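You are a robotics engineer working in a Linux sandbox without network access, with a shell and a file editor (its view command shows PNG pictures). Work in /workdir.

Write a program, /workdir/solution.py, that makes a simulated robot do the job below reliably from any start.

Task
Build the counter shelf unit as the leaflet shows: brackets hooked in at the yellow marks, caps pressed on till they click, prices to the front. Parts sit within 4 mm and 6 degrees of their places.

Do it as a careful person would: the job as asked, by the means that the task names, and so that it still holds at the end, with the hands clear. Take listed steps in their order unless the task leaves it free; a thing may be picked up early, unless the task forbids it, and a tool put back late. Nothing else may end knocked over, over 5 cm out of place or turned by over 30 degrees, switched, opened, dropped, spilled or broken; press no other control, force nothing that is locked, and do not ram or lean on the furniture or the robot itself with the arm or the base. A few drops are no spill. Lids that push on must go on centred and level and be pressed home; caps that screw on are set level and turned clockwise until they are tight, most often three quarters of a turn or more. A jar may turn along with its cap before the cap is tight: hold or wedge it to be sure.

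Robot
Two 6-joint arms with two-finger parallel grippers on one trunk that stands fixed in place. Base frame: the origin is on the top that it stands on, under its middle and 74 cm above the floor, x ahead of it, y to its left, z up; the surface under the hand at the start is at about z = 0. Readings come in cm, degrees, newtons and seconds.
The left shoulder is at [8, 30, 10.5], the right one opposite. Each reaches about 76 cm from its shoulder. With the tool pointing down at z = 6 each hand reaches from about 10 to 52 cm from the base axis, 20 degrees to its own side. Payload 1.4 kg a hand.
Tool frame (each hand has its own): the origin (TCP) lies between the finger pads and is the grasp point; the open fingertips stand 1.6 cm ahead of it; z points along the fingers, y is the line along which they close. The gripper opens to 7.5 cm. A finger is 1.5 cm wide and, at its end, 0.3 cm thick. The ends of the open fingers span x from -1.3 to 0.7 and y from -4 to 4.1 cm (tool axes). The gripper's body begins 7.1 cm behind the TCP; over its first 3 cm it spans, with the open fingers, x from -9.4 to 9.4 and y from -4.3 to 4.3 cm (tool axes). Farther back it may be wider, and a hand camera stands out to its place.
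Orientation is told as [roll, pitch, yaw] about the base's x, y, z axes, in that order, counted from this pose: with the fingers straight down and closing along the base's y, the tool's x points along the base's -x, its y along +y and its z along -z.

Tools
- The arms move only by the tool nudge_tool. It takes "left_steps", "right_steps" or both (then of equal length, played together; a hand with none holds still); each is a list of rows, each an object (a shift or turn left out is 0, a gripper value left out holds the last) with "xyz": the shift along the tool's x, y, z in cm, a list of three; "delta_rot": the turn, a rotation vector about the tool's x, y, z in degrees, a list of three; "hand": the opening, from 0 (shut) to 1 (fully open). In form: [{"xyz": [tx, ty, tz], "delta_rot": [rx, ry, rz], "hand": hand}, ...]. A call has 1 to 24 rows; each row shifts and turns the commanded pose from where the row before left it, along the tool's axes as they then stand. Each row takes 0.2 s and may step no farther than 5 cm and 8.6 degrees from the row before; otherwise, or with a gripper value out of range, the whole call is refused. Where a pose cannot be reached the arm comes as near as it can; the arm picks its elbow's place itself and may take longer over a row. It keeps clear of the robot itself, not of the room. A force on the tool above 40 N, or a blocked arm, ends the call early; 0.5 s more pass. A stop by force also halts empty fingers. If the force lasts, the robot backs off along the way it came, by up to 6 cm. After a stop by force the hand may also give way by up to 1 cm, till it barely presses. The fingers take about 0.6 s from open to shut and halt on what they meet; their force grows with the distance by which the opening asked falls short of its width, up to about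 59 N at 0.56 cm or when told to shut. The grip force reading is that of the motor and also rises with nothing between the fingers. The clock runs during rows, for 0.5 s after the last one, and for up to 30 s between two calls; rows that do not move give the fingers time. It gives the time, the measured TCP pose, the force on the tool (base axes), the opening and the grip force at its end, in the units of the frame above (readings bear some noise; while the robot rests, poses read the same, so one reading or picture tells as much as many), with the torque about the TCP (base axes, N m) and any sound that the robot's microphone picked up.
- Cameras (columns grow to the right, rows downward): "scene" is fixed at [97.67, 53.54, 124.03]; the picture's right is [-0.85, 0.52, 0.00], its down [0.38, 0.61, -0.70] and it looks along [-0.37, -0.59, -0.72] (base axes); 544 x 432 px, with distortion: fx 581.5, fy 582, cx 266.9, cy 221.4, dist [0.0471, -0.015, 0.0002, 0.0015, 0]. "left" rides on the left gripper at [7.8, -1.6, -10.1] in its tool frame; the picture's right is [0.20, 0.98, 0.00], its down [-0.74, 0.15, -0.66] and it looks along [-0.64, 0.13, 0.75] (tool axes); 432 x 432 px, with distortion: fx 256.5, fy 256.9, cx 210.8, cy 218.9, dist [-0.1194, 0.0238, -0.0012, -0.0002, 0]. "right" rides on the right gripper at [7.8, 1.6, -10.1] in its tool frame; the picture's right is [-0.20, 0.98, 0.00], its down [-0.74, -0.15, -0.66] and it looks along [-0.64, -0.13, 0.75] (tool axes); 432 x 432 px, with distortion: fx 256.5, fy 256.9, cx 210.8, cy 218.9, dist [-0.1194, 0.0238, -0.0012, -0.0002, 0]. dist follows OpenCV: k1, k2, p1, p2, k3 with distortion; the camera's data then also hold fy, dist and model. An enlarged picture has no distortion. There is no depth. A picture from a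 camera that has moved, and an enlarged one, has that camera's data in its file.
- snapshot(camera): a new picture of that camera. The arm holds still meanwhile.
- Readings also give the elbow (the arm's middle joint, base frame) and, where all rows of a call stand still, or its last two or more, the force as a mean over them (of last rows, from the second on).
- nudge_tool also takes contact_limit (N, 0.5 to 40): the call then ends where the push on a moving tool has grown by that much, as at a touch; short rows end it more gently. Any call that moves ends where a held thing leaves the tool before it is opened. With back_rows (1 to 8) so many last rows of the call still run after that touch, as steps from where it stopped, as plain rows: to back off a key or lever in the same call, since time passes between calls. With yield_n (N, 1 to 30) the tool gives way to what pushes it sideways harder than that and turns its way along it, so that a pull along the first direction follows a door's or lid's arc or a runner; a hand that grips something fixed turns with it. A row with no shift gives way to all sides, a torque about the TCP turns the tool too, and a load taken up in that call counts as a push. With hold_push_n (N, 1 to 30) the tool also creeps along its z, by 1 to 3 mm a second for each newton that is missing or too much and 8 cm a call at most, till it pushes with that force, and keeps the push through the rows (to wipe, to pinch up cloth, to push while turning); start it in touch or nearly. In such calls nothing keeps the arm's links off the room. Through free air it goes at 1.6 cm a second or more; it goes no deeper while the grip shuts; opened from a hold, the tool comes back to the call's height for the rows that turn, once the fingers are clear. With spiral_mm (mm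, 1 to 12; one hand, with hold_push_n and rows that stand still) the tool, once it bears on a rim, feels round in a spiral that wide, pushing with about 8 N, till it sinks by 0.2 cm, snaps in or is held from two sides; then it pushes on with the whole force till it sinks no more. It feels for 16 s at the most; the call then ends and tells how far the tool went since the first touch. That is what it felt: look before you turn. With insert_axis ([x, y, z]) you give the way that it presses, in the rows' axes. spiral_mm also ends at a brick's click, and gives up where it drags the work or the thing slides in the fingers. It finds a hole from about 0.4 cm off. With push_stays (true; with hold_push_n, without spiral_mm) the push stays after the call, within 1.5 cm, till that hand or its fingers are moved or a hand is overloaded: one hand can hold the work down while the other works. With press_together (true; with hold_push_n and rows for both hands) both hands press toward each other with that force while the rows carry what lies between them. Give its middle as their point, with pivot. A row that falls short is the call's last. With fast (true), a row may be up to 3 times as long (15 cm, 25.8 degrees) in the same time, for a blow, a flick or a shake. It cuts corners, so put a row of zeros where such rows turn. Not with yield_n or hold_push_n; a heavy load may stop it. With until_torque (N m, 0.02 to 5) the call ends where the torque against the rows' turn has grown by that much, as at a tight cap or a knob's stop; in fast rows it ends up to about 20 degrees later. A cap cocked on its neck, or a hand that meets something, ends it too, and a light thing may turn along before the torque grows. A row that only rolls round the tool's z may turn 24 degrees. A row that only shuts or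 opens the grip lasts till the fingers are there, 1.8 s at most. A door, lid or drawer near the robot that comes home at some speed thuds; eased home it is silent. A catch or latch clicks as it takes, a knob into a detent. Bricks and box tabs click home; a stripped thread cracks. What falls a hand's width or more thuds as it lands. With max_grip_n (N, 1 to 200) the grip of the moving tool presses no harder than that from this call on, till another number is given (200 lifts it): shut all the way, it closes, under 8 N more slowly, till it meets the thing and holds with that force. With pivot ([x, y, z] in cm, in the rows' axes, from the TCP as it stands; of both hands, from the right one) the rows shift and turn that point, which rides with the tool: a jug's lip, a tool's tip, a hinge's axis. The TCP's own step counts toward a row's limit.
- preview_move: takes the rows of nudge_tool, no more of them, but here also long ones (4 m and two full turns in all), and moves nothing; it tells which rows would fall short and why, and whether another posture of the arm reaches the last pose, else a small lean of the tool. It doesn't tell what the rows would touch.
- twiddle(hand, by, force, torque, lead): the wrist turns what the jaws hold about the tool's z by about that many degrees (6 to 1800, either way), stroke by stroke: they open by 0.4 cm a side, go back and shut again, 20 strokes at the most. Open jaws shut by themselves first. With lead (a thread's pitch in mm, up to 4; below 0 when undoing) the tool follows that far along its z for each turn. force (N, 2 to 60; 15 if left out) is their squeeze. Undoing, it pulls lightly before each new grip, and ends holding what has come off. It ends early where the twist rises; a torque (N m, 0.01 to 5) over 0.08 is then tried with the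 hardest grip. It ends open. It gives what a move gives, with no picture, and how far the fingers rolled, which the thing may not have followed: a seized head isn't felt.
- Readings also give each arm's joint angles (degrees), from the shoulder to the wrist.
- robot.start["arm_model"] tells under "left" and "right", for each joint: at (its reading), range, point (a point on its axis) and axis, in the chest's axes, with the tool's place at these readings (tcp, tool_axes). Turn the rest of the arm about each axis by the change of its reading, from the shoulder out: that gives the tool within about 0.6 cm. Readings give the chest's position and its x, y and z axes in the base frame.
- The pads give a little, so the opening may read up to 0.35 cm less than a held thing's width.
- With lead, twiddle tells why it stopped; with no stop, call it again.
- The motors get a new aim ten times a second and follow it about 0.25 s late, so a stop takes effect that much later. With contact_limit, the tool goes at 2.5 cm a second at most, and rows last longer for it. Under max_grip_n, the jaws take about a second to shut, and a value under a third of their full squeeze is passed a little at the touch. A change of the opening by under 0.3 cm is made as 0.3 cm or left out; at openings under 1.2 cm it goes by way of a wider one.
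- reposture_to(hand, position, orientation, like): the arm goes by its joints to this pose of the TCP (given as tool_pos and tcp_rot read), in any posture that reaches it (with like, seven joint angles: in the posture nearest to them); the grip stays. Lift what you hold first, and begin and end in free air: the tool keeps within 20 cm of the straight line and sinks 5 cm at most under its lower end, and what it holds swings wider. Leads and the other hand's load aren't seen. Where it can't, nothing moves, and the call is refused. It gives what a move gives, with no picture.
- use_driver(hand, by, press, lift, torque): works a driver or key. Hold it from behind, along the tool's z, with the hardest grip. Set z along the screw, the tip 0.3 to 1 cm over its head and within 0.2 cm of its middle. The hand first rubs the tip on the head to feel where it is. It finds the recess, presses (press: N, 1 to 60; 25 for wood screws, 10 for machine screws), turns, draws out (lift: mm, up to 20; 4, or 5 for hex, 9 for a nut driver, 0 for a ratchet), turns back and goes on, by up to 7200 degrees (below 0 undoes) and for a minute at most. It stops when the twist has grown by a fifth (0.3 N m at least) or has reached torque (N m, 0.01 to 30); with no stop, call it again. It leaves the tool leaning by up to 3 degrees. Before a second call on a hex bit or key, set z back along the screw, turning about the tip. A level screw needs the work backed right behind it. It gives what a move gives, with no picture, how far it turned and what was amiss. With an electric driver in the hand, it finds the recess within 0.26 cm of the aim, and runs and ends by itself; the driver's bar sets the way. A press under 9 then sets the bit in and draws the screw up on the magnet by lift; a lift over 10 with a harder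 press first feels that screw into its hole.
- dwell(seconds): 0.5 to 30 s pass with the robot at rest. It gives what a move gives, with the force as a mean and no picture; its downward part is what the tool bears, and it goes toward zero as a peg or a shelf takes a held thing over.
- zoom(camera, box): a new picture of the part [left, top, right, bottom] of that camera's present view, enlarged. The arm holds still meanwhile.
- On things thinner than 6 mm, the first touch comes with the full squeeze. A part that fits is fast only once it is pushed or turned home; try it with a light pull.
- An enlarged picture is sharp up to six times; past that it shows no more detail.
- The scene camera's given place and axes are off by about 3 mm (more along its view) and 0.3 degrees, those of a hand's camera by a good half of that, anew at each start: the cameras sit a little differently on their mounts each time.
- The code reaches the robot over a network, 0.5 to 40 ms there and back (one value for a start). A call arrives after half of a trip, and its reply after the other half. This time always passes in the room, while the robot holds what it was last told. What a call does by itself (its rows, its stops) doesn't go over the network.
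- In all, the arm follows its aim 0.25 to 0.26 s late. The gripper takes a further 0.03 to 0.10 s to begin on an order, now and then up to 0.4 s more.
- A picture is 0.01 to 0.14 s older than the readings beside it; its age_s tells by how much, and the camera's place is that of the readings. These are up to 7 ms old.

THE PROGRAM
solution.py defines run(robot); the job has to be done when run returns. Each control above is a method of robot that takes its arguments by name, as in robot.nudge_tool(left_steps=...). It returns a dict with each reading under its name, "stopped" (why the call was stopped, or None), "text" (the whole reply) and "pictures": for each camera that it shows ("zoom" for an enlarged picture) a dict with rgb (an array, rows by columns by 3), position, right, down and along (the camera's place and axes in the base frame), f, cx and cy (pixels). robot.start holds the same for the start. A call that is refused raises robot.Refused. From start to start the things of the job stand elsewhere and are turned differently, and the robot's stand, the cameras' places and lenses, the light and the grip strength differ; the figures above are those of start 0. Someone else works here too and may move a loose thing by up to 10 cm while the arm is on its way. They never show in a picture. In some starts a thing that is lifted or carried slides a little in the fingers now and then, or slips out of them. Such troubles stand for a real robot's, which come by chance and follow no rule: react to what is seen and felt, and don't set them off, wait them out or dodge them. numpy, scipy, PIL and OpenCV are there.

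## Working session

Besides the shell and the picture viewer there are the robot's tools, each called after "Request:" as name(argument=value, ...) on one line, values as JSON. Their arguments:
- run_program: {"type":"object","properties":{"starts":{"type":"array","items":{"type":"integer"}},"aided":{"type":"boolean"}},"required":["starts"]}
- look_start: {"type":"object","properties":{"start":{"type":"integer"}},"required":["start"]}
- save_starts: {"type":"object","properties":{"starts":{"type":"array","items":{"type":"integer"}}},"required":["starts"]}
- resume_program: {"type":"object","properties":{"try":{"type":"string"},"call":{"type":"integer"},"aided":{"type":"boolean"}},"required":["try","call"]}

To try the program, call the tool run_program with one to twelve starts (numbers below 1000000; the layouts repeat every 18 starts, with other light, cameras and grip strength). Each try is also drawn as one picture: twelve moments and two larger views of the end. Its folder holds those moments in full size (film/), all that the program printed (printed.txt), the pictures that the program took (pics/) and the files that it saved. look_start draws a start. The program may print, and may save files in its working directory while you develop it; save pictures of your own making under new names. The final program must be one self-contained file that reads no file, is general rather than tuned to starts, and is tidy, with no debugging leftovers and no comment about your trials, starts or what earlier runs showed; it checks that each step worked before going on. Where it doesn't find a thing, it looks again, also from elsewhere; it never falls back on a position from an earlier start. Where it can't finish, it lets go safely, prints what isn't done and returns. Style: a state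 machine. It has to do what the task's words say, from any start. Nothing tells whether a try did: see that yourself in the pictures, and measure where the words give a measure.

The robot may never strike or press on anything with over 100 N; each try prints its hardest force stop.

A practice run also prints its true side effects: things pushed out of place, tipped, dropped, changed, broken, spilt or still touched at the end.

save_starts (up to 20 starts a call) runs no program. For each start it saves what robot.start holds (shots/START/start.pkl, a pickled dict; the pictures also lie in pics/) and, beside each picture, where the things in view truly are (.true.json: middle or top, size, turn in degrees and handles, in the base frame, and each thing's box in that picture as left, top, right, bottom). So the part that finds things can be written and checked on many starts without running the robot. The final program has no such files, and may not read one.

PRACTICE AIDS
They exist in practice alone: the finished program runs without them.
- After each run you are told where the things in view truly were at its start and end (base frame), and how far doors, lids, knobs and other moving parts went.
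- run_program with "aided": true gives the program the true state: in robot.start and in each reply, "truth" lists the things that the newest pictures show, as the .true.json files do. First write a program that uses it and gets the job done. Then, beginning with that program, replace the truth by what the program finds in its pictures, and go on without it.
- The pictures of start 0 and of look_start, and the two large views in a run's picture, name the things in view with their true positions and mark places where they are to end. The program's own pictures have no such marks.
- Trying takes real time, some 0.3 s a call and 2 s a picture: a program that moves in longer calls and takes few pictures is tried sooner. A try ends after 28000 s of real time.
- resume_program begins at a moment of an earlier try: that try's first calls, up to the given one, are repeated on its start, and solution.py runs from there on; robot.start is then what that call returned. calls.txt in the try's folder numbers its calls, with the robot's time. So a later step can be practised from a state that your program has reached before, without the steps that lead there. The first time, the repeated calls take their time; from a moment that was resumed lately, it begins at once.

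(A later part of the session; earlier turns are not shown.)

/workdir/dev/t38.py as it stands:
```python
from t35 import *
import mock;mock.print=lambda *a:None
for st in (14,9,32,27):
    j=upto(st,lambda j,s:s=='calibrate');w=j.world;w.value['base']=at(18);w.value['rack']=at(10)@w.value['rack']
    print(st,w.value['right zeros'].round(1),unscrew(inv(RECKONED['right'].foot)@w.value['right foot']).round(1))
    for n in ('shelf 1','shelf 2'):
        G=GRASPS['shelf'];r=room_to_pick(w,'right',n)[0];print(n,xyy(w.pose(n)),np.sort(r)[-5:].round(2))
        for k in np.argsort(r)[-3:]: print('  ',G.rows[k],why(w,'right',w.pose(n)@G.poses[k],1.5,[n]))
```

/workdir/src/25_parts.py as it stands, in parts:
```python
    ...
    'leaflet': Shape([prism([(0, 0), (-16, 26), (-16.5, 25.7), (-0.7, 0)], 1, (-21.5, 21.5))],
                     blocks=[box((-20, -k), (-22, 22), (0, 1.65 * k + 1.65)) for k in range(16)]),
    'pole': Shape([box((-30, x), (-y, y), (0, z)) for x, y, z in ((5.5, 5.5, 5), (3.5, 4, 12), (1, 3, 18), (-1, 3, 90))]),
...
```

```bash
cd /workdir; kill -- -$(cat /tmp/bash_jobs.1000/ad039defd0ce/pid); sed -i 's/box((-20, -k), (-22, 22)/box((-20, -k), (-21.5, 21.5)/' src/25_parts.py; python dev/t38.py | grep shelf; ./sol ""; cat lg lr tr v; cat dev/lib.py
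```

```text
shelf 1 (36.5 -44.3 90.0) [2.25 2.25 2.25 2.25 2.25]
shelf 2 (36.5 -56.7 90.0) [0.14 0.16 0.21 0.27 0.49]
shelf 1 (36.5 -44.3 90.0) [2.25 2.25 2.25 2.25 2.25]
shelf 2 (36.5 -56.7 90.0) [2.04 2.04 2.05 2.05 2.05]
shelf 1 (36.5 -44.3 90.0) [2.25 2.25 2.25 2.25 2.25]
shelf 2 (36.5 -56.7 90.0) [1.73 1.84 1.87 1.89 2.05]
shelf 1 (36.5 -44.3 90.0) [2.25 2.25 2.25 2.25 2.25]
shelf 2 (36.5 -56.7 90.0) [2.04 2.04 2.04 2.05 2.05]
   [  4.98   2.     1.4    0.   270.    40.  ] (array([-46.,   5., 126.,  21., -27., -33.]), 49, [(-0.37, 'mount right', (1, (0.0, 0.0, 0.0))), (2.04, 'shelf 1', (6, (0.3, 0.9, 1.3)))])
   [  4.98  -8.     1.4    0.   270.    45.  ] (array([-37.,  18., 114.,  11., -24., -22.]), 61, [(-0.37, 'mount right', (1, (0.0, 0.0, 0.0))), (2.05, 'shelf 1', (6, (0.3, 0.9, 1.3)))])
   [  4.98  -6.     1.4    0.   270.    45.  ] (array([-39.,  15., 118.,  11., -25., -23.]), 57, [(-0.37, 'mount right', (1, (0.0, 0.0, 0.0))), (2.05, 'shelf 1', (6, (0.3, 0.9, 1.3)))])
#!/bin/bash
# usage: lg [run]  prints the log
d=$(ls -d /workdir/runs/${1}* | tail -1); echo $d; cut -c1-220 $d/log.txt
#!/bin/bash
# usage: lr run from to [width]
./lg $1 | awk -v a=$2 -v b=$3 '/^== /{n=$2} n>=a && n<b' | tr -d "[]'" | sed 's/  */ /g' | cut -c1-${4:-140}
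#!/bin/bash
# usage: tr run  prints troubles
for d in /workdir/runs/${1}*; do echo "## $(basename $d)"; awk '/^==/{s=$2" "$4" "$5} /^[a-zA-Z]/||/^  !/||/search/{ if(!/search/||s!~/^0 /) if (!/heard: snap/) print s": "$0}' $d/log.txt | tr -d "[]'" | cut -c1-${3:-170} | head -n ${2:-25}; done
#!/usr/bin/env python
import sys,glob
sys.path.insert(0,'/workdir/dev')
from PIL import Image
import numpy as np
d=glob.glob('/workdir/runs/%s*'%sys.argv[1])[0];ims=[]
for a in sys.argv[2:]:
    f=sorted(glob.glob(f'{d}/v{int(a):03d}*.jpg'))[0] if a.isdigit() else sorted(glob.glob(f'{d}/{a}*'))[0]
    ims.append(Image.open(f).convert('RGB'))
x=y=h=0;pos=[]
for i in ims:
    if x and x+i.width>1750: x=0;y+=h;h=0
    pos.append((x,y));x+=i.width;h=max(h,i.height)
W=Image.new('RGB',(max(p[0]+i.width for p,i in zip(pos,ims)),y+h))
for p,i in zip(pos,ims): W.paste(i,p)
s=min(1,(1.1e6/W.width/W.height)**.5);W.resize((int(W.width*s),int(W.height*s)),Image.LANCZOS).save('/workdir/tmp/a.png')
import os
os.environ.setdefault('OMP_NUM_THREADS','1');os.environ.setdefault('OPENBLAS_NUM_THREADS','1')
import glob,json,pickle,time
for _f in sorted(glob.glob('/workdir/src/*.py')):
    exec(compile(open(_f).read(),_f,'exec'))
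    if _f.endswith('20_shape.py') and not os.path.exists('/workdir/src/25_parts.py'): exec(compile(open('/workdir/dev/cad.py').read(),'/workdir/dev/cad.py','exec'))
from PIL import Image
np.set_printoptions(precision=2,suppress=True,linewidth=170)
def campose(p): return axes_pose(p['position'],p['right'],p['down'],p['along'])
def load(run,n):
    f=glob.glob(f'/workdir/runs/{run}*/pics/{n:03d}_*.png')[0] if isinstance(n,int) else glob.glob(f'/workdir/runs/{run}*/pics/{n}.png')[0]
    p=json.load(open(f[:-3]+'json'));p['rgb']=np.array(Image.open(f).convert('RGB'));return p
def overlay(w,v,names=None,s=1.5,gamma=0.7,balls=False,spacing=4):
    im=cv2.resize((255*(v.rgb/255.)**gamma).astype(np.uint8),None,fx=s,fy=s,interpolation=cv2.INTER_CUBIC)
    o=Outline(w,v,names or w.things(),spacing)
    if len(o.points):
        pl,we=v.steps_across(o.pixels,o.normals,4);ok=(we*np.exp(-.5*(pl/o.blur[:,None])**2)).max(1)>0.15
        for p,k in zip(o.pixels,ok): cv2.circle(im,tuple(((p+.5)*s*16-8).astype(int).tolist()),12,(0,255,0) if k else (255,0,0),-1,cv2.LINE_AA,4)
    if balls:
        for h in w.joints:
            c,r=w.balls(h);c=carry(inv(w.pose(v.camera)),c)
            for x,rr in zip(c,r):
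                if x[2]>rr+2:
                    a=unit(np.cross(x,(0,1,0.)));b=unit(np.cross(x,a));t=np.linspace(0,6.283,24)[:,None]
                    cv2.polylines(im,[(v.pixels(x+rr*(a*np.cos(t)+b*np.sin(t)))*s).astype(np.int32)],True,(255,255,0),1,cv2.LINE_AA)
    return im
def tile(ims,cols,out='a'):
    R=[]
    for k in range(0,len(ims),cols):
        r=ims[k:k+cols];h=max(i.shape[0] for i in r);R.append(np.hstack([np.pad(i,((0,h-i.shape[0]),(0,4),(0,0))) for i in r]))
    w=max(i.shape[1] for i in R);Image.fromarray(np.vstack([np.pad(i,((0,4),(0,w-i.shape[1]),(0,0))) for i in R])).save(out if '.' in out else '/workdir/tmp/'+out+'.png')
def short(res): return ' '.join('%s:%d/%.2f'%(k.replace(' ',''),*v) for k,v in res.items() if v[0])
```

Request:
run_program(starts=[112,113,114,115,116,117,118,119,120,121,122,127], aided=true)

```text
start 112: the program ran to its end; ended at 605 s after 423 calls; force stops 0; side effects: none; picture: runs/056_start112/film.png
truly, at the start (base frame, cm): shelf unit base middle [27.8, -31.5, 2.6], turned 90.0 degrees; slotted upright middle [38.5, 3.2, 13.9], turned 90.0 degrees; slotted upright middle [28.5, 3.2, 13.9], turned 90.0 degrees; back panel middle [36.5, -13.9, 3.9], turned 180.0 degrees; back panel middle [36.5, -10.6, 3.9], turned 180.0 degrees; back panel middle [36.5, -7.3, 3.9], turned 180.0 degrees; shelf bracket middle [45.0, -43.1, 3.5], turned 88.0 degrees; shelf bracket middle [45.2, -38.9, 3.5], turned 88.0 degrees; small shelf middle [36.5, -66.7, 2.3], turned 180.0 degrees; price rail middle [36.5, -4.0, 1.7], turned -180.0 degrees; shelf bracket middle [45.3, -34.7, 3.5], turned 88.0 degrees; shelf bracket middle [45.5, -30.5, 3.5], turned 88.0 degrees; small shelf middle [36.5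, -54.3, 2.3], turned -180.0 degrees; price rail middle [36.5, -0.8, 1.7], turned -180.0 degrees; post cap middle [44.4, -24.9, 1.3], turned -18.0 degrees; post cap middle [43.9, -20.3, 1.3], turned 88.0 degrees
truly, at the end (base frame, cm): shelf unit base middle [17.6, -0.6, 2.6], turned 89.0 degrees; slotted upright middle [11.1, -11.5, 14.1], turned 88.0 degrees; slotted upright middle [11.6, 10.5, 14.1], turned 89.0 degrees; back panel middle [46.9, -13.7, 3.9], turned -176.0 degrees; back panel middle [46.7, -10.4, 3.9], turned -176.0 degrees; back panel middle [32.8, -25.4, 3.5], turned 116.0 degrees; shelf bracket middle [45.0, -43.1, 3.5], turned 88.0 degrees; shelf bracket middle [45.2, -38.9, 3.5], turned 88.0 degrees; small shelf middle [36.5, -66.7, 2.3], turned 180.0 degrees; price rail middle [46.3, -3.8, 1.7], turned -176.0 degrees; shelf bracket middle [45.3, -34.7, 3.5], turned 88.0 degrees; shelf bracket middle [45.5, -30.5, 3.5], turned 88.0 degrees; small shelf middle [36.5, -54.3, 2.3], turned -180.0 degrees; price rail middle [46.1, -0.6, 1.7], turned -176.0 degrees; post cap middle [44.4, -24.9, 1.3], turned -18.0 degrees; post cap middle [43.9, -20.3, 1.3], turned 88.0 degrees

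start 113: the program ran to its end; ended at 1639 s after 1142 calls; force stops 0; side effects: none; picture: runs/056_start113/film.png
truly, at the start (base frame, cm): shelf unit base middle [22.8, -41.5, 2.6], turned 90.0 degrees; slotted upright middle [32.9, -6.6, 13.9], turned 90.0 degrees; slotted upright middle [22.9, -6.5, 13.9], turned 90.0 degrees; back panel middle [30.8, -23.6, 3.9], turned 180.0 degrees; back panel middle [30.8, -20.3, 3.9], turned 180.0 degrees; back panel middle [30.8, -17.0, 3.9], turned 180.0 degrees; shelf bracket middle [41.2, -52.7, 3.5], turned 87.0 degrees; shelf bracket middle [41.4, -48.6, 3.5], turned 87.0 degrees; small shelf middle [31.5, -76.7, 2.3], turned 180.0 degrees; price rail middle [30.8, -13.7, 1.7], turned 180.0 degrees; shelf bracket middle [41.6, -44.4, 3.5], turned 87.0 degrees; shelf bracket middle [41.9, -40.2, 3.5], turned 87.0 degrees; small shelf middle [31.5, -64.3, 2.3], turned -180.0 degrees; price rail middle [30.8, -10.5, 1.7], turned 180.0 degrees; post cap middle [44.8, -35.7, 1.3], turned -141.0 degrees; post cap middle [40.4, -30.0, 1.3], turned 87.0 degrees
truly, at the end (base frame, cm): shelf unit base middle [14.3, -0.1, 2.6], turned 88.0 degrees; slotted upright middle [7.9, -10.9, 14.1], turned 88.0 degrees; slotted upright middle [8.5, 11.0, 14.1], turned 88.0 degrees; back panel middle [7.6, 0.0, 22.6], turned -91.0 degrees; back panel middle [7.5, 0.1, 15.6], turned -91.0 degrees; back panel middle [7.4, 0.0, 8.6], turned -92.0 degrees; shelf bracket middle [15.0, 10.9, 20.5], turned 88.0 degrees; shelf bracket middle [14.4, -11.1, 20.5], turned 88.0 degrees; small shelf middle [14.9, -0.2, 11.6], turned 89.0 degrees; price rail middle [19.9, -0.3, 12.9], turned 89.0 degrees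; shelf bracket middle [14.8, 10.8, 8.5], turned 88.0 degrees; shelf bracket middle [14.2, -11.1, 8.5], turned 88.0 degrees; small shelf middle [14.9, -0.3, 23.6], turned 88.0 degrees; price rail middle [19.9, -0.4, 24.9], turned 88.0 degrees; post cap middle [8.7, 11.0, 27.4], turned 53.0 degrees; post cap middle [8.1, -10.9, 27.4], turned 107.0 degrees

start 114: the program ran to its end; ended at 1460 s after 1040 calls; force stops 0; side effects: none; picture: runs/056_start114/film.png
truly, at the start (base frame, cm): shelf unit base middle [23.8, -36.1, 2.6], turned 91.0 degrees; slotted upright middle [33.5, -1.8, 13.9], turned 90.0 degrees; slotted upright middle [23.5, -1.8, 13.9], turned 90.0 degrees; back panel middle [31.5, -18.9, 3.9], turned 180.0 degrees; back panel middle [31.5, -15.6, 3.9], turned 180.0 degrees; back panel middle [31.5, -12.3, 3.9], turned 180.0 degrees; shelf bracket middle [40.9, -48.2, 3.5], turned 90.0 degrees; shelf bracket middle [40.9, -44.0, 3.5], turned 90.0 degrees; small shelf middle [31.6, -73.0, 2.3], turned 173.0 degrees; price rail middle [31.5, -9.0, 1.7], turned -180.0 degrees; shelf bracket middle [40.9, -39.8, 3.5], turned 90.0 degrees; shelf bracket middle [40.9, -35.6, 3.5], turned 90.0 degrees; small shelf middle [31.5, -59.3, 2.3], turned -180.0 degrees; price rail middle [31.5, -5.8, 1.7], turned -180.0 degrees; post cap middle [37.5, -31.6, 1.3], turned -19.0 degrees; post cap middle [38.9, -25.5, 1.3], turned 90.0 degrees
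truly, at the end (base frame, cm): shelf unit base middle [14.4, -0.5, 2.6], turned 89.0 degrees; slotted upright middle [8.2, -11.4, 14.1], turned 89.0 degrees; slotted upright middle [8.5, 10.6, 14.1], turned 89.0 degrees; back panel middle [7.7, -0.4, 22.6], turned -91.0 degrees; back panel middle [7.6, -0.4, 15.6], turned -91.0 degrees; back panel middle [7.5, -0.3, 8.6], turned -91.0 degrees; shelf bracket middle [15.0, 10.5, 20.5], turned 89.0 degrees; shelf bracket middle [14.6, -11.6, 20.5], turned 89.0 degrees; small shelf middle [14.9, -0.7, 11.6], turned 89.0 degrees; price rail middle [20.0, -0.8, 12.9], turned 89.0 degrees; shelf bracket middle [14.5, -11.5, 8.5], turned 89.0 degrees; shelf bracket middle [14.8, 10.5, 8.5], turned 89.0 degrees; small shelf middle [15.2, -0.5, 23.6], turned 89.0 degrees; price rail middle [20.2, -0.5, 24.9], turned 89.0 degrees; post cap middle [8.3, -11.4, 27.4], turned 109.0 degrees; post cap middle [8.7, 10.6, 27.4], turned 116.0 degrees

start 115: the program ran to its end; ended at 1782 s after 1179 calls; force stops 0; side effects: none; picture: runs/056_start115/film.png
truly, at the start (base frame, cm): shelf unit base middle [27.8, -31.5, 2.6], turned 90.0 degrees; slotted upright middle [36.1, 3.4, 13.9], turned 92.0 degrees; slotted upright middle [26.1, 3.1, 13.9], turned 92.0 degrees; back panel middle [34.5, -13.8, 3.9], turned -178.0 degrees; back panel middle [34.5, -10.5, 3.9], turned -178.0 degrees; back panel middle [34.4, -7.2, 3.9], turned -178.0 degrees; shelf bracket middle [45.0, -43.2, 3.5], turned 87.0 degrees; shelf bracket middle [45.2, -39.0, 3.5], turned 87.0 degrees; small shelf middle [36.5, -66.7, 2.3], turned 180.0 degrees; shelf bracket middle [45.4, -34.8, 3.5], turned 87.0 degrees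; shelf bracket middle [45.6, -30.6, 3.5], turned 87.0 degrees; small shelf middle [36.5, -54.3, 2.3], turned -180.0 degrees; price rail middle [34.2, -0.7, 1.7], turned -178.0 degrees; post cap middle [47.8, -25.1, 1.3], turned 87.0 degrees; post cap middle [44.0, -20.4, 1.3], turned 87.0 degrees; bracket holder middle [45.5, -31.5, 2.5], turned 87.0 degrees
truly, at the end (base frame, cm): shelf unit base middle [15.6, -1.0, 2.6], turned 90.0 degrees; slotted upright middle [9.5, -12.0, 14.1], turned 90.0 degrees; slotted upright middle [9.6, 10.0, 14.1], turned 90.0 degrees; back panel middle [8.8, -0.9, 22.6], turned -90.0 degrees; back panel middle [8.7, -1.0, 15.6], turned -90.0 degrees; back panel middle [8.7, -1.0, 8.6], turned -90.0 degrees; shelf bracket middle [16.0, 9.9, 20.5], turned 90.0 degrees; shelf bracket middle [15.8, -12.0, 8.5], turned 90.0 degrees; small shelf middle [16.4, -1.1, 23.6], turned 90.0 degrees; price rail middle [21.1, -1.3, 12.9], turned 89.0 degrees; shelf bracket middle [15.9, -12.1, 20.5], turned 90.0 degrees; shelf bracket middle [15.9, 9.9, 8.5], turned 90.0 degrees; small shelf middle [16.1, -1.1, 11.6], turned 89.0 degrees; price rail middle [21.3, -1.2, 24.9], turned 90.0 degrees; post cap middle [9.6, -12.0, 27.4], turned -124.0 degrees; yellow t-shirt middle [34.2, 40.6, 3.2], its own corners (two of the hem, then the upper outer ends) [[42.1, 41.0, 0.1], [34.9, 40.2, 0.1], [29.3, 50.4, 0.1], [39.7, 32.9, 0.1]], the middle of its top edge [25.8, 42.9, 0.5], 20% lying open

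start 116: the program ran to its end; ended at 1589 s after 1110 calls; force stops 0; side effects: none; picture: runs/056_start116/film.png
truly, at the start (base frame, cm): shelf unit base middle [22.8, -36.5, 2.6], turned 90.0 degrees; slotted upright middle [31.5, -2.4, 13.9], turned 89.0 degrees; slotted upright middle [21.5, -2.1, 13.9], turned 89.0 degrees; back panel middle [29.1, -19.4, 3.9], turned 179.0 degrees; back panel middle [29.1, -16.1, 3.9], turned 179.0 degrees; back panel middle [29.2, -12.8, 3.9], turned 179.0 degrees; shelf bracket middle [40.9, -48.2, 3.5], turned 90.0 degrees; shelf bracket middle [40.9, -44.0, 3.5], turned 90.0 degrees; small shelf middle [31.3, -71.7, 2.3], turned 180.0 degrees; price rail middle [29.3, -9.5, 1.7], turned 179.0 degrees; shelf bracket middle [40.9, -39.8, 3.5], turned 90.0 degrees; shelf bracket middle [40.9, -35.6, 3.5], turned 90.0 degrees; small shelf middle [31.4, -59.3, 2.3], turned 180.0 degrees; price rail middle [29.4, -6.3, 1.7], turned 179.0 degrees; post cap middle [34.4, -31.1, 1.3], turned -73.0 degrees; post cap middle [38.9, -25.5, 1.3], turned 90.0 degrees
truly, at the end (base frame, cm): shelf unit base middle [13.9, -0.7, 2.6], turned 91.0 degrees; slotted upright middle [7.5, 10.1, 14.1], turned 91.0 degrees; slotted upright middle [8.1, -11.9, 14.1], turned 91.0 degrees; back panel middle [7.1, -0.8, 22.6], turned -88.0 degrees; back panel middle [7.0, -0.9, 15.6], turned -89.0 degrees; back panel middle [6.9, -0.9, 8.6], turned -89.0 degrees; shelf bracket middle [13.9, 10.2, 20.5], turned 91.0 degrees; shelf bracket middle [14.5, -11.7, 20.5], turned 91.0 degrees; small shelf middle [14.5, -0.9, 11.6], turned 91.0 degrees; price rail middle [19.6, -0.7, 12.9], turned 91.0 degrees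; shelf bracket middle [13.8, 10.3, 8.5], turned 92.0 degrees; shelf bracket middle [14.4, -11.7, 8.5], turned 91.0 degrees; small shelf middle [14.6, -0.8, 23.6], turned 92.0 degrees; price rail middle [19.5, -0.7, 24.9], turned 92.0 degrees; post cap middle [8.2, -11.9, 27.4], turned 87.0 degrees; post cap middle [7.6, 10.1, 27.4], turned -95.0 degrees

start 117: the program ran to its end; ended at 1613 s after 1116 calls; force stops 0; side effects: none; picture: runs/056_start117/film.png
truly, at the start (base frame, cm): shelf unit base middle [27.8, -21.5, 2.6], turned 90.0 degrees; slotted upright middle [38.5, 13.2, 13.9], turned 90.0 degrees; slotted upright middle [28.5, 13.2, 13.9], turned 90.0 degrees; back panel middle [36.5, -3.9, 3.9], turned 180.0 degrees; back panel middle [36.5, -0.6, 3.9], turned 180.0 degrees; back panel middle [36.5, 2.7, 3.9], turned 180.0 degrees; shelf bracket middle [45.9, -33.2, 3.5], turned 90.0 degrees; shelf bracket middle [45.9, -29.0, 3.5], turned 90.0 degrees; small shelf middle [36.5, -56.7, 2.3], turned 180.0 degrees; price rail middle [36.5, 6.0, 1.7], turned -180.0 degrees; shelf bracket middle [45.9, -24.8, 3.5], turned 90.0 degrees; shelf bracket middle [45.9, -20.6, 3.5], turned 90.0 degrees; small shelf middle [36.5, -44.3, 2.3], turned -180.0 degrees; price rail middle [36.5, 9.2, 1.7], turned -180.0 degrees; post cap middle [41.4, -15.5, 1.3], turned -101.0 degrees; post cap middle [43.9, -10.5, 1.3], turned 90.0 degrees
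truly, at the end (base frame, cm): shelf unit base middle [17.9, -0.9, 2.6], turned 89.0 degrees; slotted upright middle [11.5, -11.8, 14.1], turned 89.0 degrees; slotted upright middle [12.1, 10.3, 14.1], turned 89.0 degrees; back panel middle [11.1, -0.8, 22.6], turned 89.0 degrees; back panel middle [11.0, -0.7, 15.6], turned -91.0 degrees; back panel middle [10.9, -0.8, 8.6], turned 89.0 degrees; shelf bracket middle [18.4, 10.1, 8.5], turned 89.0 degrees; shelf bracket middle [17.9, -11.9, 20.5], turned 89.0 degrees; small shelf middle [36.5, -56.7, 2.3], turned -180.0 degrees; price rail middle [23.3, -1.3, 12.9], turned 88.0 degrees; shelf bracket middle [18.5, 10.2, 20.5], turned 89.0 degrees; shelf bracket middle [17.8, -12.0, 8.5], turned 89.0 degrees; small shelf middle [18.3, -1.0, 11.6], turned 88.0 degrees; price rail middle [46.6, 9.5, 1.7], turned -177.0 degrees; post cap middle [12.2, 10.3, 27.4], turned -90.0 degrees; post cap middle [11.6, -11.8, 27.4], turned 60.0 degrees

start 118: the program ran to its end; ended at 1580 s after 1088 calls; force stops 0; side effects: none; picture: runs/056_start118/film.png
truly, at the start (base frame, cm): shelf unit base middle [27.4, -31.0, 2.6], turned 92.0 degrees; slotted upright middle [38.5, 3.2, 13.9], turned 90.0 degrees; slotted upright middle [28.5, 3.2, 13.9], turned 90.0 degrees; back panel middle [36.5, -13.9, 3.9], turned 180.0 degrees; back panel middle [36.5, -10.6, 3.9], turned 180.0 degrees; back panel middle [36.5, -7.3, 3.9], turned 180.0 degrees; shelf bracket middle [45.9, -43.2, 3.5], turned 90.0 degrees; shelf bracket middle [45.9, -39.0, 3.5], turned 90.0 degrees; small shelf middle [36.5, -66.7, 2.3], turned 180.0 degrees; price rail middle [36.5, -4.0, 1.7], turned -180.0 degrees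; shelf bracket middle [45.9, -34.8, 3.5], turned 90.0 degrees; shelf bracket middle [45.9, -30.6, 3.5], turned 90.0 degrees; small shelf middle [36.5, -54.3, 2.3], turned -180.0 degrees; price rail middle [36.5, -0.8, 1.7], turned -180.0 degrees; post cap middle [46.9, -26.2, 1.3], turned 56.0 degrees; post cap middle [43.9, -20.5, 1.3], turned 90.0 degrees
truly, at the end (base frame, cm): shelf unit base middle [18.4, -1.4, 2.6], turned 89.0 degrees; slotted upright middle [12.1, -12.3, 14.1], turned 89.0 degrees; slotted upright middle [12.5, 9.7, 14.1], turned 89.0 degrees; back panel middle [11.6, -1.3, 22.6], turned -91.0 degrees; back panel middle [11.5, -1.3, 15.6], turned -91.0 degrees; back panel middle [11.4, -1.2, 8.6], turned -91.0 degrees; shelf bracket middle [18.9, 9.5, 20.5], turned 89.0 degrees; shelf bracket middle [18.4, -12.4, 8.5], turned 89.0 degrees; small shelf middle [19.0, -1.5, 23.6], turned 89.0 degrees; price rail middle [23.9, -1.6, 12.9], turned 89.0 degrees; shelf bracket middle [18.5, -12.4, 20.5], turned 89.0 degrees; shelf bracket middle [18.8, 9.6, 8.5], turned 89.0 degrees; small shelf middle [18.8, -1.4, 11.6], turned 89.0 degrees; price rail middle [24.0, -1.6, 24.9], turned 89.0 degrees; post cap middle [12.2, -12.3, 27.4], turned -134.0 degrees; post cap middle [12.6, 9.7, 27.4], turned -152.0 degrees

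start 119: the program ran to its end; ended at 1455 s after 963 calls; force stops 0; side effects: none; picture: runs/056_start119/film.png
truly, at the start (base frame, cm): shelf unit base middle [27.8, -26.5, 2.6], turned 90.0 degrees; slotted upright middle [38.5, 8.2, 13.9], turned 90.0 degrees; slotted upright middle [28.5, 8.2, 13.9], turned 90.0 degrees; back panel middle [36.5, -8.9, 3.9], turned 180.0 degrees; back panel middle [36.5, -5.6, 3.9], turned 180.0 degrees; back panel middle [36.5, -2.3, 3.9], turned 180.0 degrees; shelf bracket middle [45.9, -38.2, 3.5], turned 90.0 degrees; shelf bracket middle [45.9, -34.0, 3.5], turned 90.0 degrees; small shelf middle [36.5, -61.7, 2.3], turned 180.0 degrees; price rail middle [36.5, 1.0, 1.7], turned -180.0 degrees; shelf bracket middle [45.9, -29.8, 3.5], turned 90.0 degrees; shelf bracket middle [45.9, -25.6, 3.5], turned 90.0 degrees; small shelf middle [36.5, -49.3, 2.3], turned -180.0 degrees; price rail middle [36.5, 4.2, 1.7], turned -180.0 degrees; post cap middle [48.6, -19.3, 1.3], turned 77.0 degrees; post cap middle [43.9, -15.5, 1.3], turned 90.0 degrees
truly, at the end (base frame, cm): shelf unit base middle [17.9, -0.6, 2.6], turned 90.0 degrees; slotted upright middle [11.9, -11.7, 14.1], turned 90.0 degrees; slotted upright middle [11.8, 10.3, 14.1], turned 90.0 degrees; back panel middle [11.2, -0.7, 22.6], turned -90.0 degrees; back panel middle [11.1, -0.7, 15.6], turned -90.0 degrees; back panel middle [11.0, -0.7, 8.6], turned -90.0 degrees; shelf bracket middle [18.3, -11.6, 20.5], turned 90.0 degrees; shelf bracket middle [18.1, 10.3, 8.5], turned 90.0 degrees; small shelf middle [36.5, -61.7, 2.3], turned 180.0 degrees; price rail middle [23.6, -0.7, 12.9], turned 90.0 degrees;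 shelf bracket middle [18.2, -11.6, 8.5], turned 90.0 degrees; shelf bracket middle [51.4, -13.1, 3.5], turned 100.0 degrees; small shelf middle [18.6, -0.7, 11.6], turned 90.0 degrees; price rail middle [46.2, 13.7, 1.7], turned -168.0 degrees; post cap middle [11.9, 10.3, 27.4], turned 155.0 degrees; post cap middle [12.0, -11.7, 27.4], turned 75.0 degrees

start 120: the program ran to its end; ended at 1516 s after 932 calls; force stops 0; side effects: none; picture: runs/056_start120/film.png
truly, at the start (base frame, cm): shelf unit base middle [22.8, -36.5, 2.6], turned 90.0 degrees; slotted upright middle [33.5, -1.8, 13.9], turned 90.0 degrees; slotted upright middle [23.5, -1.8, 13.9], turned 90.0 degrees; back panel middle [31.5, -18.9, 3.9], turned 180.0 degrees; back panel middle [31.5, -15.6, 3.9], turned 180.0 degrees; back panel middle [31.5, -12.3, 3.9], turned 180.0 degrees; shelf bracket middle [40.9, -48.2, 3.5], turned 90.0 degrees; shelf bracket middle [40.9, -44.0, 3.5], turned 90.0 degrees; small shelf middle [31.5, -71.7, 2.3], turned 180.0 degrees; shelf bracket middle [40.9, -39.8, 3.5], turned 90.0 degrees; shelf bracket middle [40.9, -35.6, 3.5], turned 90.0 degrees; small shelf middle [31.5, -59.3, 2.3], turned -180.0 degrees; price rail middle [31.5, -5.8, 1.7], turned -180.0 degrees; post cap middle [42.9, -30.0, 1.3], turned 90.0 degrees; post cap middle [38.9, -25.5, 1.3], turned 90.0 degrees; bracket holder middle [40.9, -36.5, 2.5], turned 90.0 degrees
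truly, at the end (base frame, cm): shelf unit base middle [14.3, -0.2, 2.6], turned 90.0 degrees; slotted upright middle [8.2, -11.3, 14.1], turned 90.0 degrees; slotted upright middle [8.1, 10.7, 14.1], turned 90.0 degrees; back panel middle [7.5, -0.2, 22.6], turned -90.0 degrees; back panel middle [7.4, -0.2, 15.6], turned -90.0 degrees; back panel middle [7.3, -0.2, 8.6], turned -90.0 degrees; shelf bracket middle [14.7, -11.3, 20.5], turned 90.0 degrees; shelf bracket middle [41.0, -44.7, 3.5], turned 93.0 degrees; small shelf middle [14.9, -0.4, 11.6], turned 90.0 degrees; price rail middle [19.9, -0.5, 12.9], turned 90.0 degrees; shelf bracket middle [14.4, 10.7, 8.5], turned 90.0 degrees; shelf bracket middle [14.5, -11.2, 8.5], turned 90.0 degrees; small shelf middle [31.5, -59.3, 2.3], turned -180.0 degrees; price rail middle [46.8, -5.3, 1.7], turned -174.0 degrees; post cap middle [8.4, -11.3, 27.4], turned -138.0 degrees; yellow t-shirt middle [29.2, 35.6, 3.2], its own corners (two of the hem, then the upper outer ends) [[37.1, 36.0, 0.1], [29.9, 35.2, 0.1], [24.3, 45.4, 0.1], [34.7, 27.9, 0.1]], the middle of its top edge [20.8, 37.9, 0.5], 20% lying open

start 121: the program ran to its end; ended at 1556 s after 1089 calls; force stops 0; side effects: none; picture: runs/056_start121/film.png
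truly, at the start (base frame, cm): shelf unit base middle [27.8, -36.5, 2.6], turned 90.0 degrees; slotted upright middle [28.3, -2.2, 13.9], turned 90.0 degrees; back panel middle [36.4, -19.3, 3.9], turned -180.0 degrees; back panel middle [36.4, -16.0, 3.9], turned -180.0 degrees; back panel middle [36.4, -12.7, 3.9], turned -180.0 degrees; shelf bracket middle [45.9, -48.2, 3.5], turned 90.0 degrees; shelf bracket middle [45.9, -44.0, 3.5], turned 90.0 degrees; small shelf middle [36.5, -71.7, 2.3], turned 180.0 degrees; price rail middle [36.3, -9.4, 1.7], turned -180.0 degrees; shelf bracket middle [45.9, -39.8, 3.5], turned 90.0 degrees; shelf bracket middle [45.9, -35.6, 3.5], turned 90.0 degrees; small shelf middle [36.5, -59.3, 2.3], turned -180.0 degrees; price rail middle [36.3, -6.2, 1.7], turned -180.0 degrees; post cap middle [48.3, -30.8, 1.3], turned 168.0 degrees; post cap middle [43.9, -25.5, 1.3], turned 90.0 degrees; yellow t-shirt middle [34.2, 35.6, 3.2], its own corners (two of the hem, then the upper outer ends) [[42.1, 36.0, 0.1], [34.9, 35.2, 0.1], [29.3, 45.4, 0.1], [39.7, 27.9, 0.1]], the middle of its top edge [25.8, 37.9, 0.5], 20% lying open
truly, at the end (base frame, cm): shelf unit base middle [18.1, -1.4, 2.6], turned 91.0 degrees; slotted upright middle [12.1, -12.4, 14.1], turned 91.0 degrees; slotted upright middle [11.8, 9.5, 14.1], turned 91.0 degrees; back panel middle [11.3, -1.5, 22.6], turned -89.0 degrees; back panel middle [11.2, -1.5, 15.6], turned -89.0 degrees; back panel middle [11.1, -1.4, 8.6], turned -89.0 degrees; shelf bracket middle [18.2, 9.6, 8.5], turned 91.0 degrees; shelf bracket middle [18.5, -12.4, 20.5], turned 90.0 degrees; small shelf middle [18.6, -1.5, 23.6], turned 91.0 degrees; price rail middle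 [23.6, -1.7, 12.9], turned 90.0 degrees; shelf bracket middle [18.3, 9.6, 20.5], turned 90.0 degrees; shelf bracket middle [18.4, -12.4, 8.5], turned 91.0 degrees; small shelf middle [18.6, -1.5, 11.6], turned 90.0 degrees; price rail middle [23.6, -1.3, 24.9], turned 91.0 degrees; yellow t-shirt middle [34.2, 35.6, 3.2], its own corners (two of the hem, then the upper outer ends) [[42.1, 36.0, 0.1], [34.9, 35.2, 0.1], [29.3, 45.4, 0.1], [39.7, 27.9, 0.1]], the middle of its top edge [25.8, 37.9, 0.5], 20% lying open; bracket holder middle [45.9, -36.5, 2.5], turned 90.0 degrees

start 122: the program ran to its end; ended at 464 s after 322 calls; force stops 0; side effects: none; picture: runs/056_start122/film.png
truly, at the start (base frame, cm): shelf unit base middle [27.8, -21.5, 2.6], turned 90.0 degrees; slotted upright middle [38.5, 13.2, 13.9], turned 90.0 degrees; slotted upright middle [28.5, 13.2, 13.9], turned 90.0 degrees; back panel middle [36.5, -3.9, 3.9], turned 180.0 degrees; back panel middle [36.5, -0.6, 3.9], turned 180.0 degrees; back panel middle [36.5, 2.7, 3.9], turned 180.0 degrees; shelf bracket middle [45.9, -33.2, 3.5], turned 90.0 degrees; shelf bracket middle [45.9, -29.0, 3.5], turned 90.0 degrees; small shelf middle [36.5, -56.7, 2.3], turned 180.0 degrees; price rail middle [36.5, 6.0, 1.7], turned -180.0 degrees; shelf bracket middle [45.9, -24.8, 3.5], turned 90.0 degrees; shelf bracket middle [45.9, -20.6, 3.5], turned 90.0 degrees; small shelf middle [36.5, -44.3, 2.3], turned -180.0 degrees; price rail middle [36.5, 9.2, 1.7], turned -180.0 degrees; post cap middle [47.9, -15.0, 1.3], turned 90.0 degrees; post cap middle [43.5, -12.2, 1.3], turned -95.0 degrees
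truly, at the end (base frame, cm): shelf unit base middle [17.8, -0.2, 2.6], turned 88.0 degrees; slotted upright middle [11.3, -11.0, 14.1], turned 88.0 degrees; slotted upright middle [38.2, 13.4, 13.9], turned 92.0 degrees; back panel middle [46.9, -3.3, 3.9], turned -177.0 degrees; back panel middle [46.8, 0.0, 3.9], turned -177.0 degrees; back panel middle [46.6, 3.3, 3.9], turned -177.0 degrees; shelf bracket middle [45.9, -33.2, 3.5], turned 90.0 degrees; shelf bracket middle [45.9, -29.0, 3.5], turned 90.0 degrees; small shelf middle [36.5, -56.7, 2.3], turned 180.0 degrees; price rail middle [46.5, 6.6, 1.7], turned -177.0 degrees; shelf bracket middle [45.9, -24.8, 3.5], turned 90.0 degrees; shelf bracket middle [45.9, -20.6, 3.5], turned 90.0 degrees; small shelf middle [36.5, -44.3, 2.3], turned -180.0 degrees; price rail middle [46.3, 9.8, 1.7], turned -177.0 degrees; post cap middle [47.9, -15.0, 1.3], turned 90.0 degrees; post cap middle [43.5, -12.2, 1.3], turned -95.0 degrees

start 127: the program ran to its end; ended at 1660 s after 1124 calls; force stops 0; side effects: none; picture: runs/056_start127/film.png
truly, at the start (base frame, cm): shelf unit base middle [25.8, -36.4, 2.6], turned -1.0 degrees; slotted upright middle [43.5, -2.3, 13.9], turned 91.0 degrees; slotted upright middle [33.5, -2.4, 13.9], turned 91.0 degrees; back panel middle [41.7, -19.4, 3.9], turned -179.0 degrees; back panel middle [41.7, -16.1, 3.9], turned -179.0 degrees; back panel middle [41.6, -12.8, 3.9], turned -179.0 degrees; shelf bracket middle [50.0, -48.5, 3.5], turned 88.0 degrees; shelf bracket middle [50.1, -44.3, 3.5], turned 88.0 degrees; small shelf middle [41.5, -71.7, 2.3], turned 180.0 degrees; price rail middle [41.6, -9.5, 1.7], turned -179.0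 degrees; shelf bracket middle [50.3, -40.1, 3.5], turned 88.0 degrees; shelf bracket middle [50.4, -35.9, 3.5], turned 88.0 degrees; small shelf middle [41.5, -59.3, 2.3], turned -180.0 degrees; price rail middle [41.6, -6.3, 1.7], turned -179.0 degrees; post cap middle [52.6, -30.4, 1.3], turned 88.0 degrees; post cap middle [48.8, -25.7, 1.3], turned 88.0 degrees
truly, at the end (base frame, cm): shelf unit base middle [18.7, -0.8, 2.6], turned 88.0 degrees; slotted upright middle [13.0, 10.4, 14.1], turned 88.0 degrees; slotted upright middle [12.3, -11.6, 14.1], turned 88.0 degrees; back panel middle [12.0, -0.5, 22.6], turned -91.0 degrees; back panel middle [11.9, -0.6, 15.6], turned -91.0 degrees; back panel middle [11.8, -0.6, 8.6], turned -92.0 degrees; shelf bracket middle [19.4, 10.3, 20.5], turned 89.0 degrees; shelf bracket middle [19.3, 10.2, 8.5], turned 88.0 degrees; small shelf middle [19.5, -0.7, 23.6], turned 88.0 degrees; price rail middle [24.4, -1.0, 12.9], turned 88.0 degrees; shelf bracket middle [18.8, -11.8, 20.5], turned 89.0 degrees; shelf bracket middle [18.6, -11.8, 8.5], turned 88.0 degrees; small shelf middle [19.4, -0.9, 11.6], turned 88.0 degrees; price rail middle [24.5, -0.9, 24.9], turned 89.0 degrees; post cap middle [12.5, -11.6, 27.4], turned -135.0 degrees; post cap middle [13.1, 10.4, 27.4], turned -140.0 degrees
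```

```bash
cd /workdir; cp -r src src_v4; ./tr 056 22 150
```

```text
## 056_start112
87 upright 1:   ! 99 None "right hand out of reach, approached as far as the arm can: row 3 (row 3: the arm would meet the robots body; short by 0.6 c
87 upright 1: move_base: the right arm stopped: out of reach
104 upright 1:   ! 122 stopped in row 5 (right hand): the arm was blocked; the commanded pose is now the measured one 
104 upright 1: move_base: the right arm stopped: stopped in row 5 (right hand): the arm was blocked; the commanded pose is now the measured one
122 upright 1:   search 128 scene base 98 98 (23.1 -9.8 -0.3)
316 upright 2: Truth 321 bracket 3 in tray off by -0.1  0.2 -0.8 at 45.2, -38.9, 3.5 tilt 0
369 panel 1: offer: something holds the right arm back
372 panel 1: offer: something holds the right arm back
377 panel 1: offer: something holds the right arm back
380 panel 1: offer: something holds the right arm back
383 panel 1: offer: something holds the right arm back
388 panel 1: offer: something holds the right arm back
393 panel 1: offer: something holds the right arm back
396 panel 1: offer: something holds the right arm back
400 panel 1: offer: something holds the right arm back
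402 panel 1: END panel 1, panel 2, panel 3, cap 1, cap 2, bracket 1, bracket 2, shelf 1, rail 1, bracket 3, bracket 4, shelf 2, rail 2 
## 056_start113
75 upright 1: clear_way: the rack does not slide
94 upright 1:   search 108 scene rack 98 97 58 49 51 57 56 49 (46.4 -14.0 4.1)
130 upright 1:   ! 156 None "left hand out of reach, approached as far as the arm can: row 3 (row 3: the arm would meet the robots body; short by 1.0 
130 upright 1: move_base: the left arm stopped: out of reach
157 upright 1:   search 163 scene base 97 95 (21.7 -1.6 -2.1)
354 panel 1: offer: the panel 1 has shifted in the hand
1141  t1635: END  
## 056_start114
36 upright 1: Truth 64 shelf 2 in board off by 0.2 1.4 0.  at 31.6, -73.0, 2.3 tilt 0
443 cap 1: Truth 450 cap 1 in None off by -6.7  0.5 -0.  at 44.2, -32.1, 1.3 tilt 0
443 cap 1: pick: the cap 1 is not where it was thought to be
450 cap 1:   search 454 scene cap 1 94 98 (44.2 -32.1 147.5)
450 cap 1:   search 456 scene cap 1 95 98 (44.2 -32.1 -139.1)
456 cap 1: Truth 457 shelf 2 in board off by 0.3 0.9 0.2 at 31.6, -73.0, 2.3 tilt 0
699 shelf 1:   ! 704 None left hand out of reach, approached as far as the arm can: row 3 (row 3: the arm would meet the other arm; short by 2.6 cm an
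1039  t1455: END  
## 056_start115
738 rail 1: pick: something holds the left arm back
887 bracket 4: Truth 896 panel 3 in base off by  0.1 -0.8 -0.  at 8.8, -0.9, 22.6 tilt 1
970 rail 2: pick: the left hand did not get the rail 2
989 rail 2: pick: the left hand did not get the rail 2
1007 rail 2: pick: the left hand did not get the rail 2
1023 rail 2: pick: the left hand did not get the rail 2
1039 rail 2: Truth 1044 rail 2 in rack off by -0.6  0.4 -0.3 at 46.6, -1.3, 1.7 tilt 0
1039 rail 2: pick: the left hand did not get the rail 2
1057 rail 2: pick: the left hand did not get the rail 2
1075 rail 2: pick: the left hand did not get the rail 2
1088 rail 2: pick: the left hand did not get the rail 2
1106 rail 2: Truth 1111 rail 2 in rack off by -1.3  0.5 -0.4 at 47.4, -1.9, 1.7 tilt 0
1178  t1777: END  
## 056_start116
80 upright 1: Truth 102 upright 1 in rack off by 2.7 0.6 0.  at 47.2, -1.9, 13.9 tilt 0
80 upright 1: Truth 102 upright 2 in rack off by 2.7 0.7 0.  at 37.2, -2.9, 13.9 tilt 0
80 upright 1: Truth 102 panel 3 in rack off by 2.6 0.6 0.  at 46.8, -19.1, 3.9 tilt 0
80 upright 1: Truth 102 panel 2 in rack off by  2.6  0.7 -0.  at 46.5, -15.9, 3.9 tilt 0
80 upright 1: Truth 102 panel 1 in rack off by 2.6 0.6 0.  at 46.2, -12.6, 3.9 tilt 0
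80 upright 1: Truth 102 rail 1 in rack off by  2.5  0.7 -0.  at 46.0, -9.3, 1.7 tilt 0
80 upright 1: Truth 102 rail 2 in rack off by  2.8  0.7 -0.  at 45.5, -6.1, 1.7 tilt 0
80 upright 1: clear_way: the rack is not where it was thought to be
102 upright 1:   search 105 scene rack 74 97 (46.1 -10.3 5.8)
340 upright 2:   ! 347 None "left hand out of reach, approached as far as the arm can: row 2 (row 2: the arm would meet the robots body; short by 0.3 
340 upright 2: seat: the left arm stopped: out of reach
511 cap 1:   search 514 scene board 91 98 (31.4 -65.4 89.8)
1109  t1584: END  the rack is not back in its place
## 056_start117
699 bracket 2: seat: the bracket 2 is not home
775 bracket 2: seat: the bracket 2 is not home
819 shelf 1: pick: the right hand did not get the shelf 1
1090 shelf 2: pick: no hand can take the shelf 2
1094 shelf 2: pick: no hand can take the shelf 2
1096 shelf 2: pick: no hand can take the shelf 2
1098 shelf 2: pick: no hand can take the shelf 2
1100 shelf 2: pick: no hand can take the shelf 2
1102 shelf 2: pick: no hand can take the shelf 2
1104 shelf 2: pick: no hand can take the shelf 2
1106 shelf 2: pick: no hand can take the shelf 2
1108 shelf 2: pick: no hand can take the shelf 2
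1110 shelf 2: END shelf 2, rail 2 
## 056_start118
77 upright 1:   ! 100 None "left hand out of reach, approached as far as the arm can: row 3 (row 3: the arm would meet the robots body; short by 0.8 c
77 upright 1: move_base: the left arm stopped: out of reach
101 upright 1:   search 107 scene base 97 98 (22.3 -1.4 -0.1)
962 rail 2: pick: the left hand did not get the rail 2
975 rail 2:   search 981 scene rack 97 96 (47.1 -4.8 2.9)
981 rail 2: pick: the left hand did not get the rail 2
995 rail 2: pick: the left hand did not get the rail 2
1007 rail 2:   search 1013 scene rack 96 94 (47.9 -5.2 2.2)
1087  t1575: END  
## 056_start119
81 upright 1:   ! 105 None "left hand out of reach, approached as far as the arm can: row 2 (row 2: the arm would meet the robots body; short by 1.4 c
81 upright 1: move_base: the left arm stopped: out of reach
106 upright 1:   search 112 scene base 97 98 (22.2 -2.2 -3.1)
235 upright 2: Truth 249 upright 2 in right off by 0.4 0.4 0.1 at 11.5, 10.5, 19.3 tilt 0
306 panel 1: Truth 311 panel 1 in left off by 0.5 0.  0.1 at 45.0, 17.1, 28.4 tilt 100
321 panel 1: offer: the panel 1 is not where it was thought to be
330 panel 1: offer: the panel 1 is not where it was thought to be
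563 cap 2: Truth 568 cap 2 in right off by 0.3 0.5 0.1 at 11.9, 10.1, 31.4 tilt 2
590 bracket 1:   search 594 scene board 95 91 82 (36.1 -55.4 89.6)
590 bracket 1:   ! 605 stopped in row 7 (right hand): the held thing left the tool; the commanded pose is now the measured one 
590 bracket 1: pick: the right arm stopped: stopped in row 7 (right hand): the held thing left the tool; the commanded pose is now the measured one
605 bracket 1:   search 611 scene bracket 1 94 94 (37.6 -30.0 1.8)
605 bracket 1: Truth 611 bracket 2 in tray off by  0.1 -4.2 -0.  at 45.9, -25.6, 3.5 tilt 4
605 bracket 1:   search 613 scene bracket 1 95 94 (37.5 -30.0 1.8)
613 bracket 1: Truth 617 bracket 1 in tray off by  0.1 -4.1  0.  at 45.9, -25.6, 3.5 tilt 4
622 bracket 1: Truth 624 bracket 1 in right off by  0.2 -4.   3.9 at 45.9, -25.6, 3.5 tilt 4
624 bracket 1: Truth 629 bracket 4 in tray off by  0.1 -2.  -0.2 at 45.9, -36.2, 3.5 tilt 3
624 bracket 1: Truth 629 bracket 3 in tray off by  0.  -1.9  0.1 at 46.0, -32.0, 3.5 tilt 3
624 bracket 1: Truth 629 bracket 2 in None off by -3.7 -6.3 -5.8 at 46.2, -23.6, 3.5 tilt 6
638 bracket 1: offer: something holds the left arm back
676 bracket 2:   search 679 scene tray 86 97 (41.3 -24.7 -1.9)
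676 bracket 2: Truth 679 bracket 3 in tray off by -0.2 -8.5 -0.  at 46.2, -23.6, 3.5 tilt 6
## 056_start120
54 upright 1:   ! 66 None "left hand out of reach, approached as far as the arm can: row 1 (row 1: the arm would meet the robots body; short by 1.4 cm
54 upright 1: clear_way: the left arm stopped: out of reach
258 upright 2: Truth 264 bracket 3 in tray off by -0.   0.5 -0.7 at 40.9, -44.0, 3.5 tilt 0
392 panel 2: Truth 398 bracket 3 in tray off by -0.1  0.7 -1.1 at 40.9, -44.0, 3.5 tilt 0
444 panel 3: Truth 455 bracket 3 in tray off by -0.4  1.2 -1.4 at 40.9, -44.0, 3.5 tilt 0
794 bracket 3: Truth 799 bracket 4 in tray off by -0.4  1.3 -1.6 at 40.9, -43.8, 3.5 tilt 0
855 bracket 4: pick: the bracket 4 is not where it was thought to be
863 bracket 4: pick: the bracket 4 is not where it was thought to be
869 bracket 4: pick: the bracket 4 is not where it was thought to be
875 bracket 4: pick: the bracket 4 is not where it was thought to be
881 bracket 4: pick: the bracket 4 is not where it was thought to be
887 bracket 4: pick: the bracket 4 is not where it was thought to be
900 bracket 4: pick: the bracket 4 is not where it was thought to be
909 bracket 4: Truth 913 bracket 4 in tray off by -0.4  2.1 -1.5 at 41.0, -44.7, 3.5 tilt 5
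913 bracket 4: pick: the bracket 4 is not where it was thought to be
920 bracket 4: pick: the bracket 4 is not where it was thought to be
926 bracket 4: END bracket 4, shelf 2, rail 2 
## 056_start121
73 upright 1:   ! 102 None "left hand out of reach, approached as far as the arm can: row 3 (row 3: the arm would meet the robots body; short by 0.4 c
73 upright 1: move_base: the left arm stopped: out of reach
103 upright 1:   search 110 scene base 97 96 (22.5 -1.3 -0.2)
560 bracket 1: enter: the bracket 1 does not go in
604 bracket 1: Truth 607 bracket 2 in tray off by -0.8 -0.1 -0.1 at 46.0, -39.8, 3.5 tilt 0
677 shelf 1: pick: something holds the right arm back
862 bracket 4:   search 865 scene board 89 98 (36.6 -65.5 90.1)
924 shelf 2: pick: something holds the right arm back
932 shelf 2: pick: something holds the right arm back
937 shelf 2: pick: something holds the right arm back
1088  t1551: END  
## 056_start122
78 upright 1:   ! 89 stopped in row 6 (left hand): the arm was blocked; the commanded pose is now the measured one 
78 upright 1: move_base: the left arm stopped: stopped in row 6 (left hand): the arm was blocked; the commanded pose is now the measured one
89 upright 1:   search 96 scene base 98 99 (26.7 -22.0 2.0)
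164 upright 1: pick: the upright 1 does not come free
259 upright 2: offer: something holds the left arm back
264 upright 2: offer: something holds the left arm back
269 upright 2: offer: something holds the left arm back
274 upright 2: offer: something holds the left arm back
279 upright 2: offer: something holds the left arm back
284 upright 2: offer: something holds the left arm back
289 upright 2: offer: something holds the left arm back
294 upright 2: offer: something holds the left arm back
299 upright 2: offer: something holds the left arm back
302 upright 2: END upright 2, panel 1, panel 2, panel 3, cap 1, cap 2, bracket 1, bracket 2, shelf 1, rail 1, bracket 3, bracket 4, shelf 2, rail 2 
## 056_start127
412 panel 2:   ! 414 None heard: thud
471 cap 1:   search 477 scene board 95 90 86 90 75 (41.5 -65.7 90.4)
1123  t1656: END  
```

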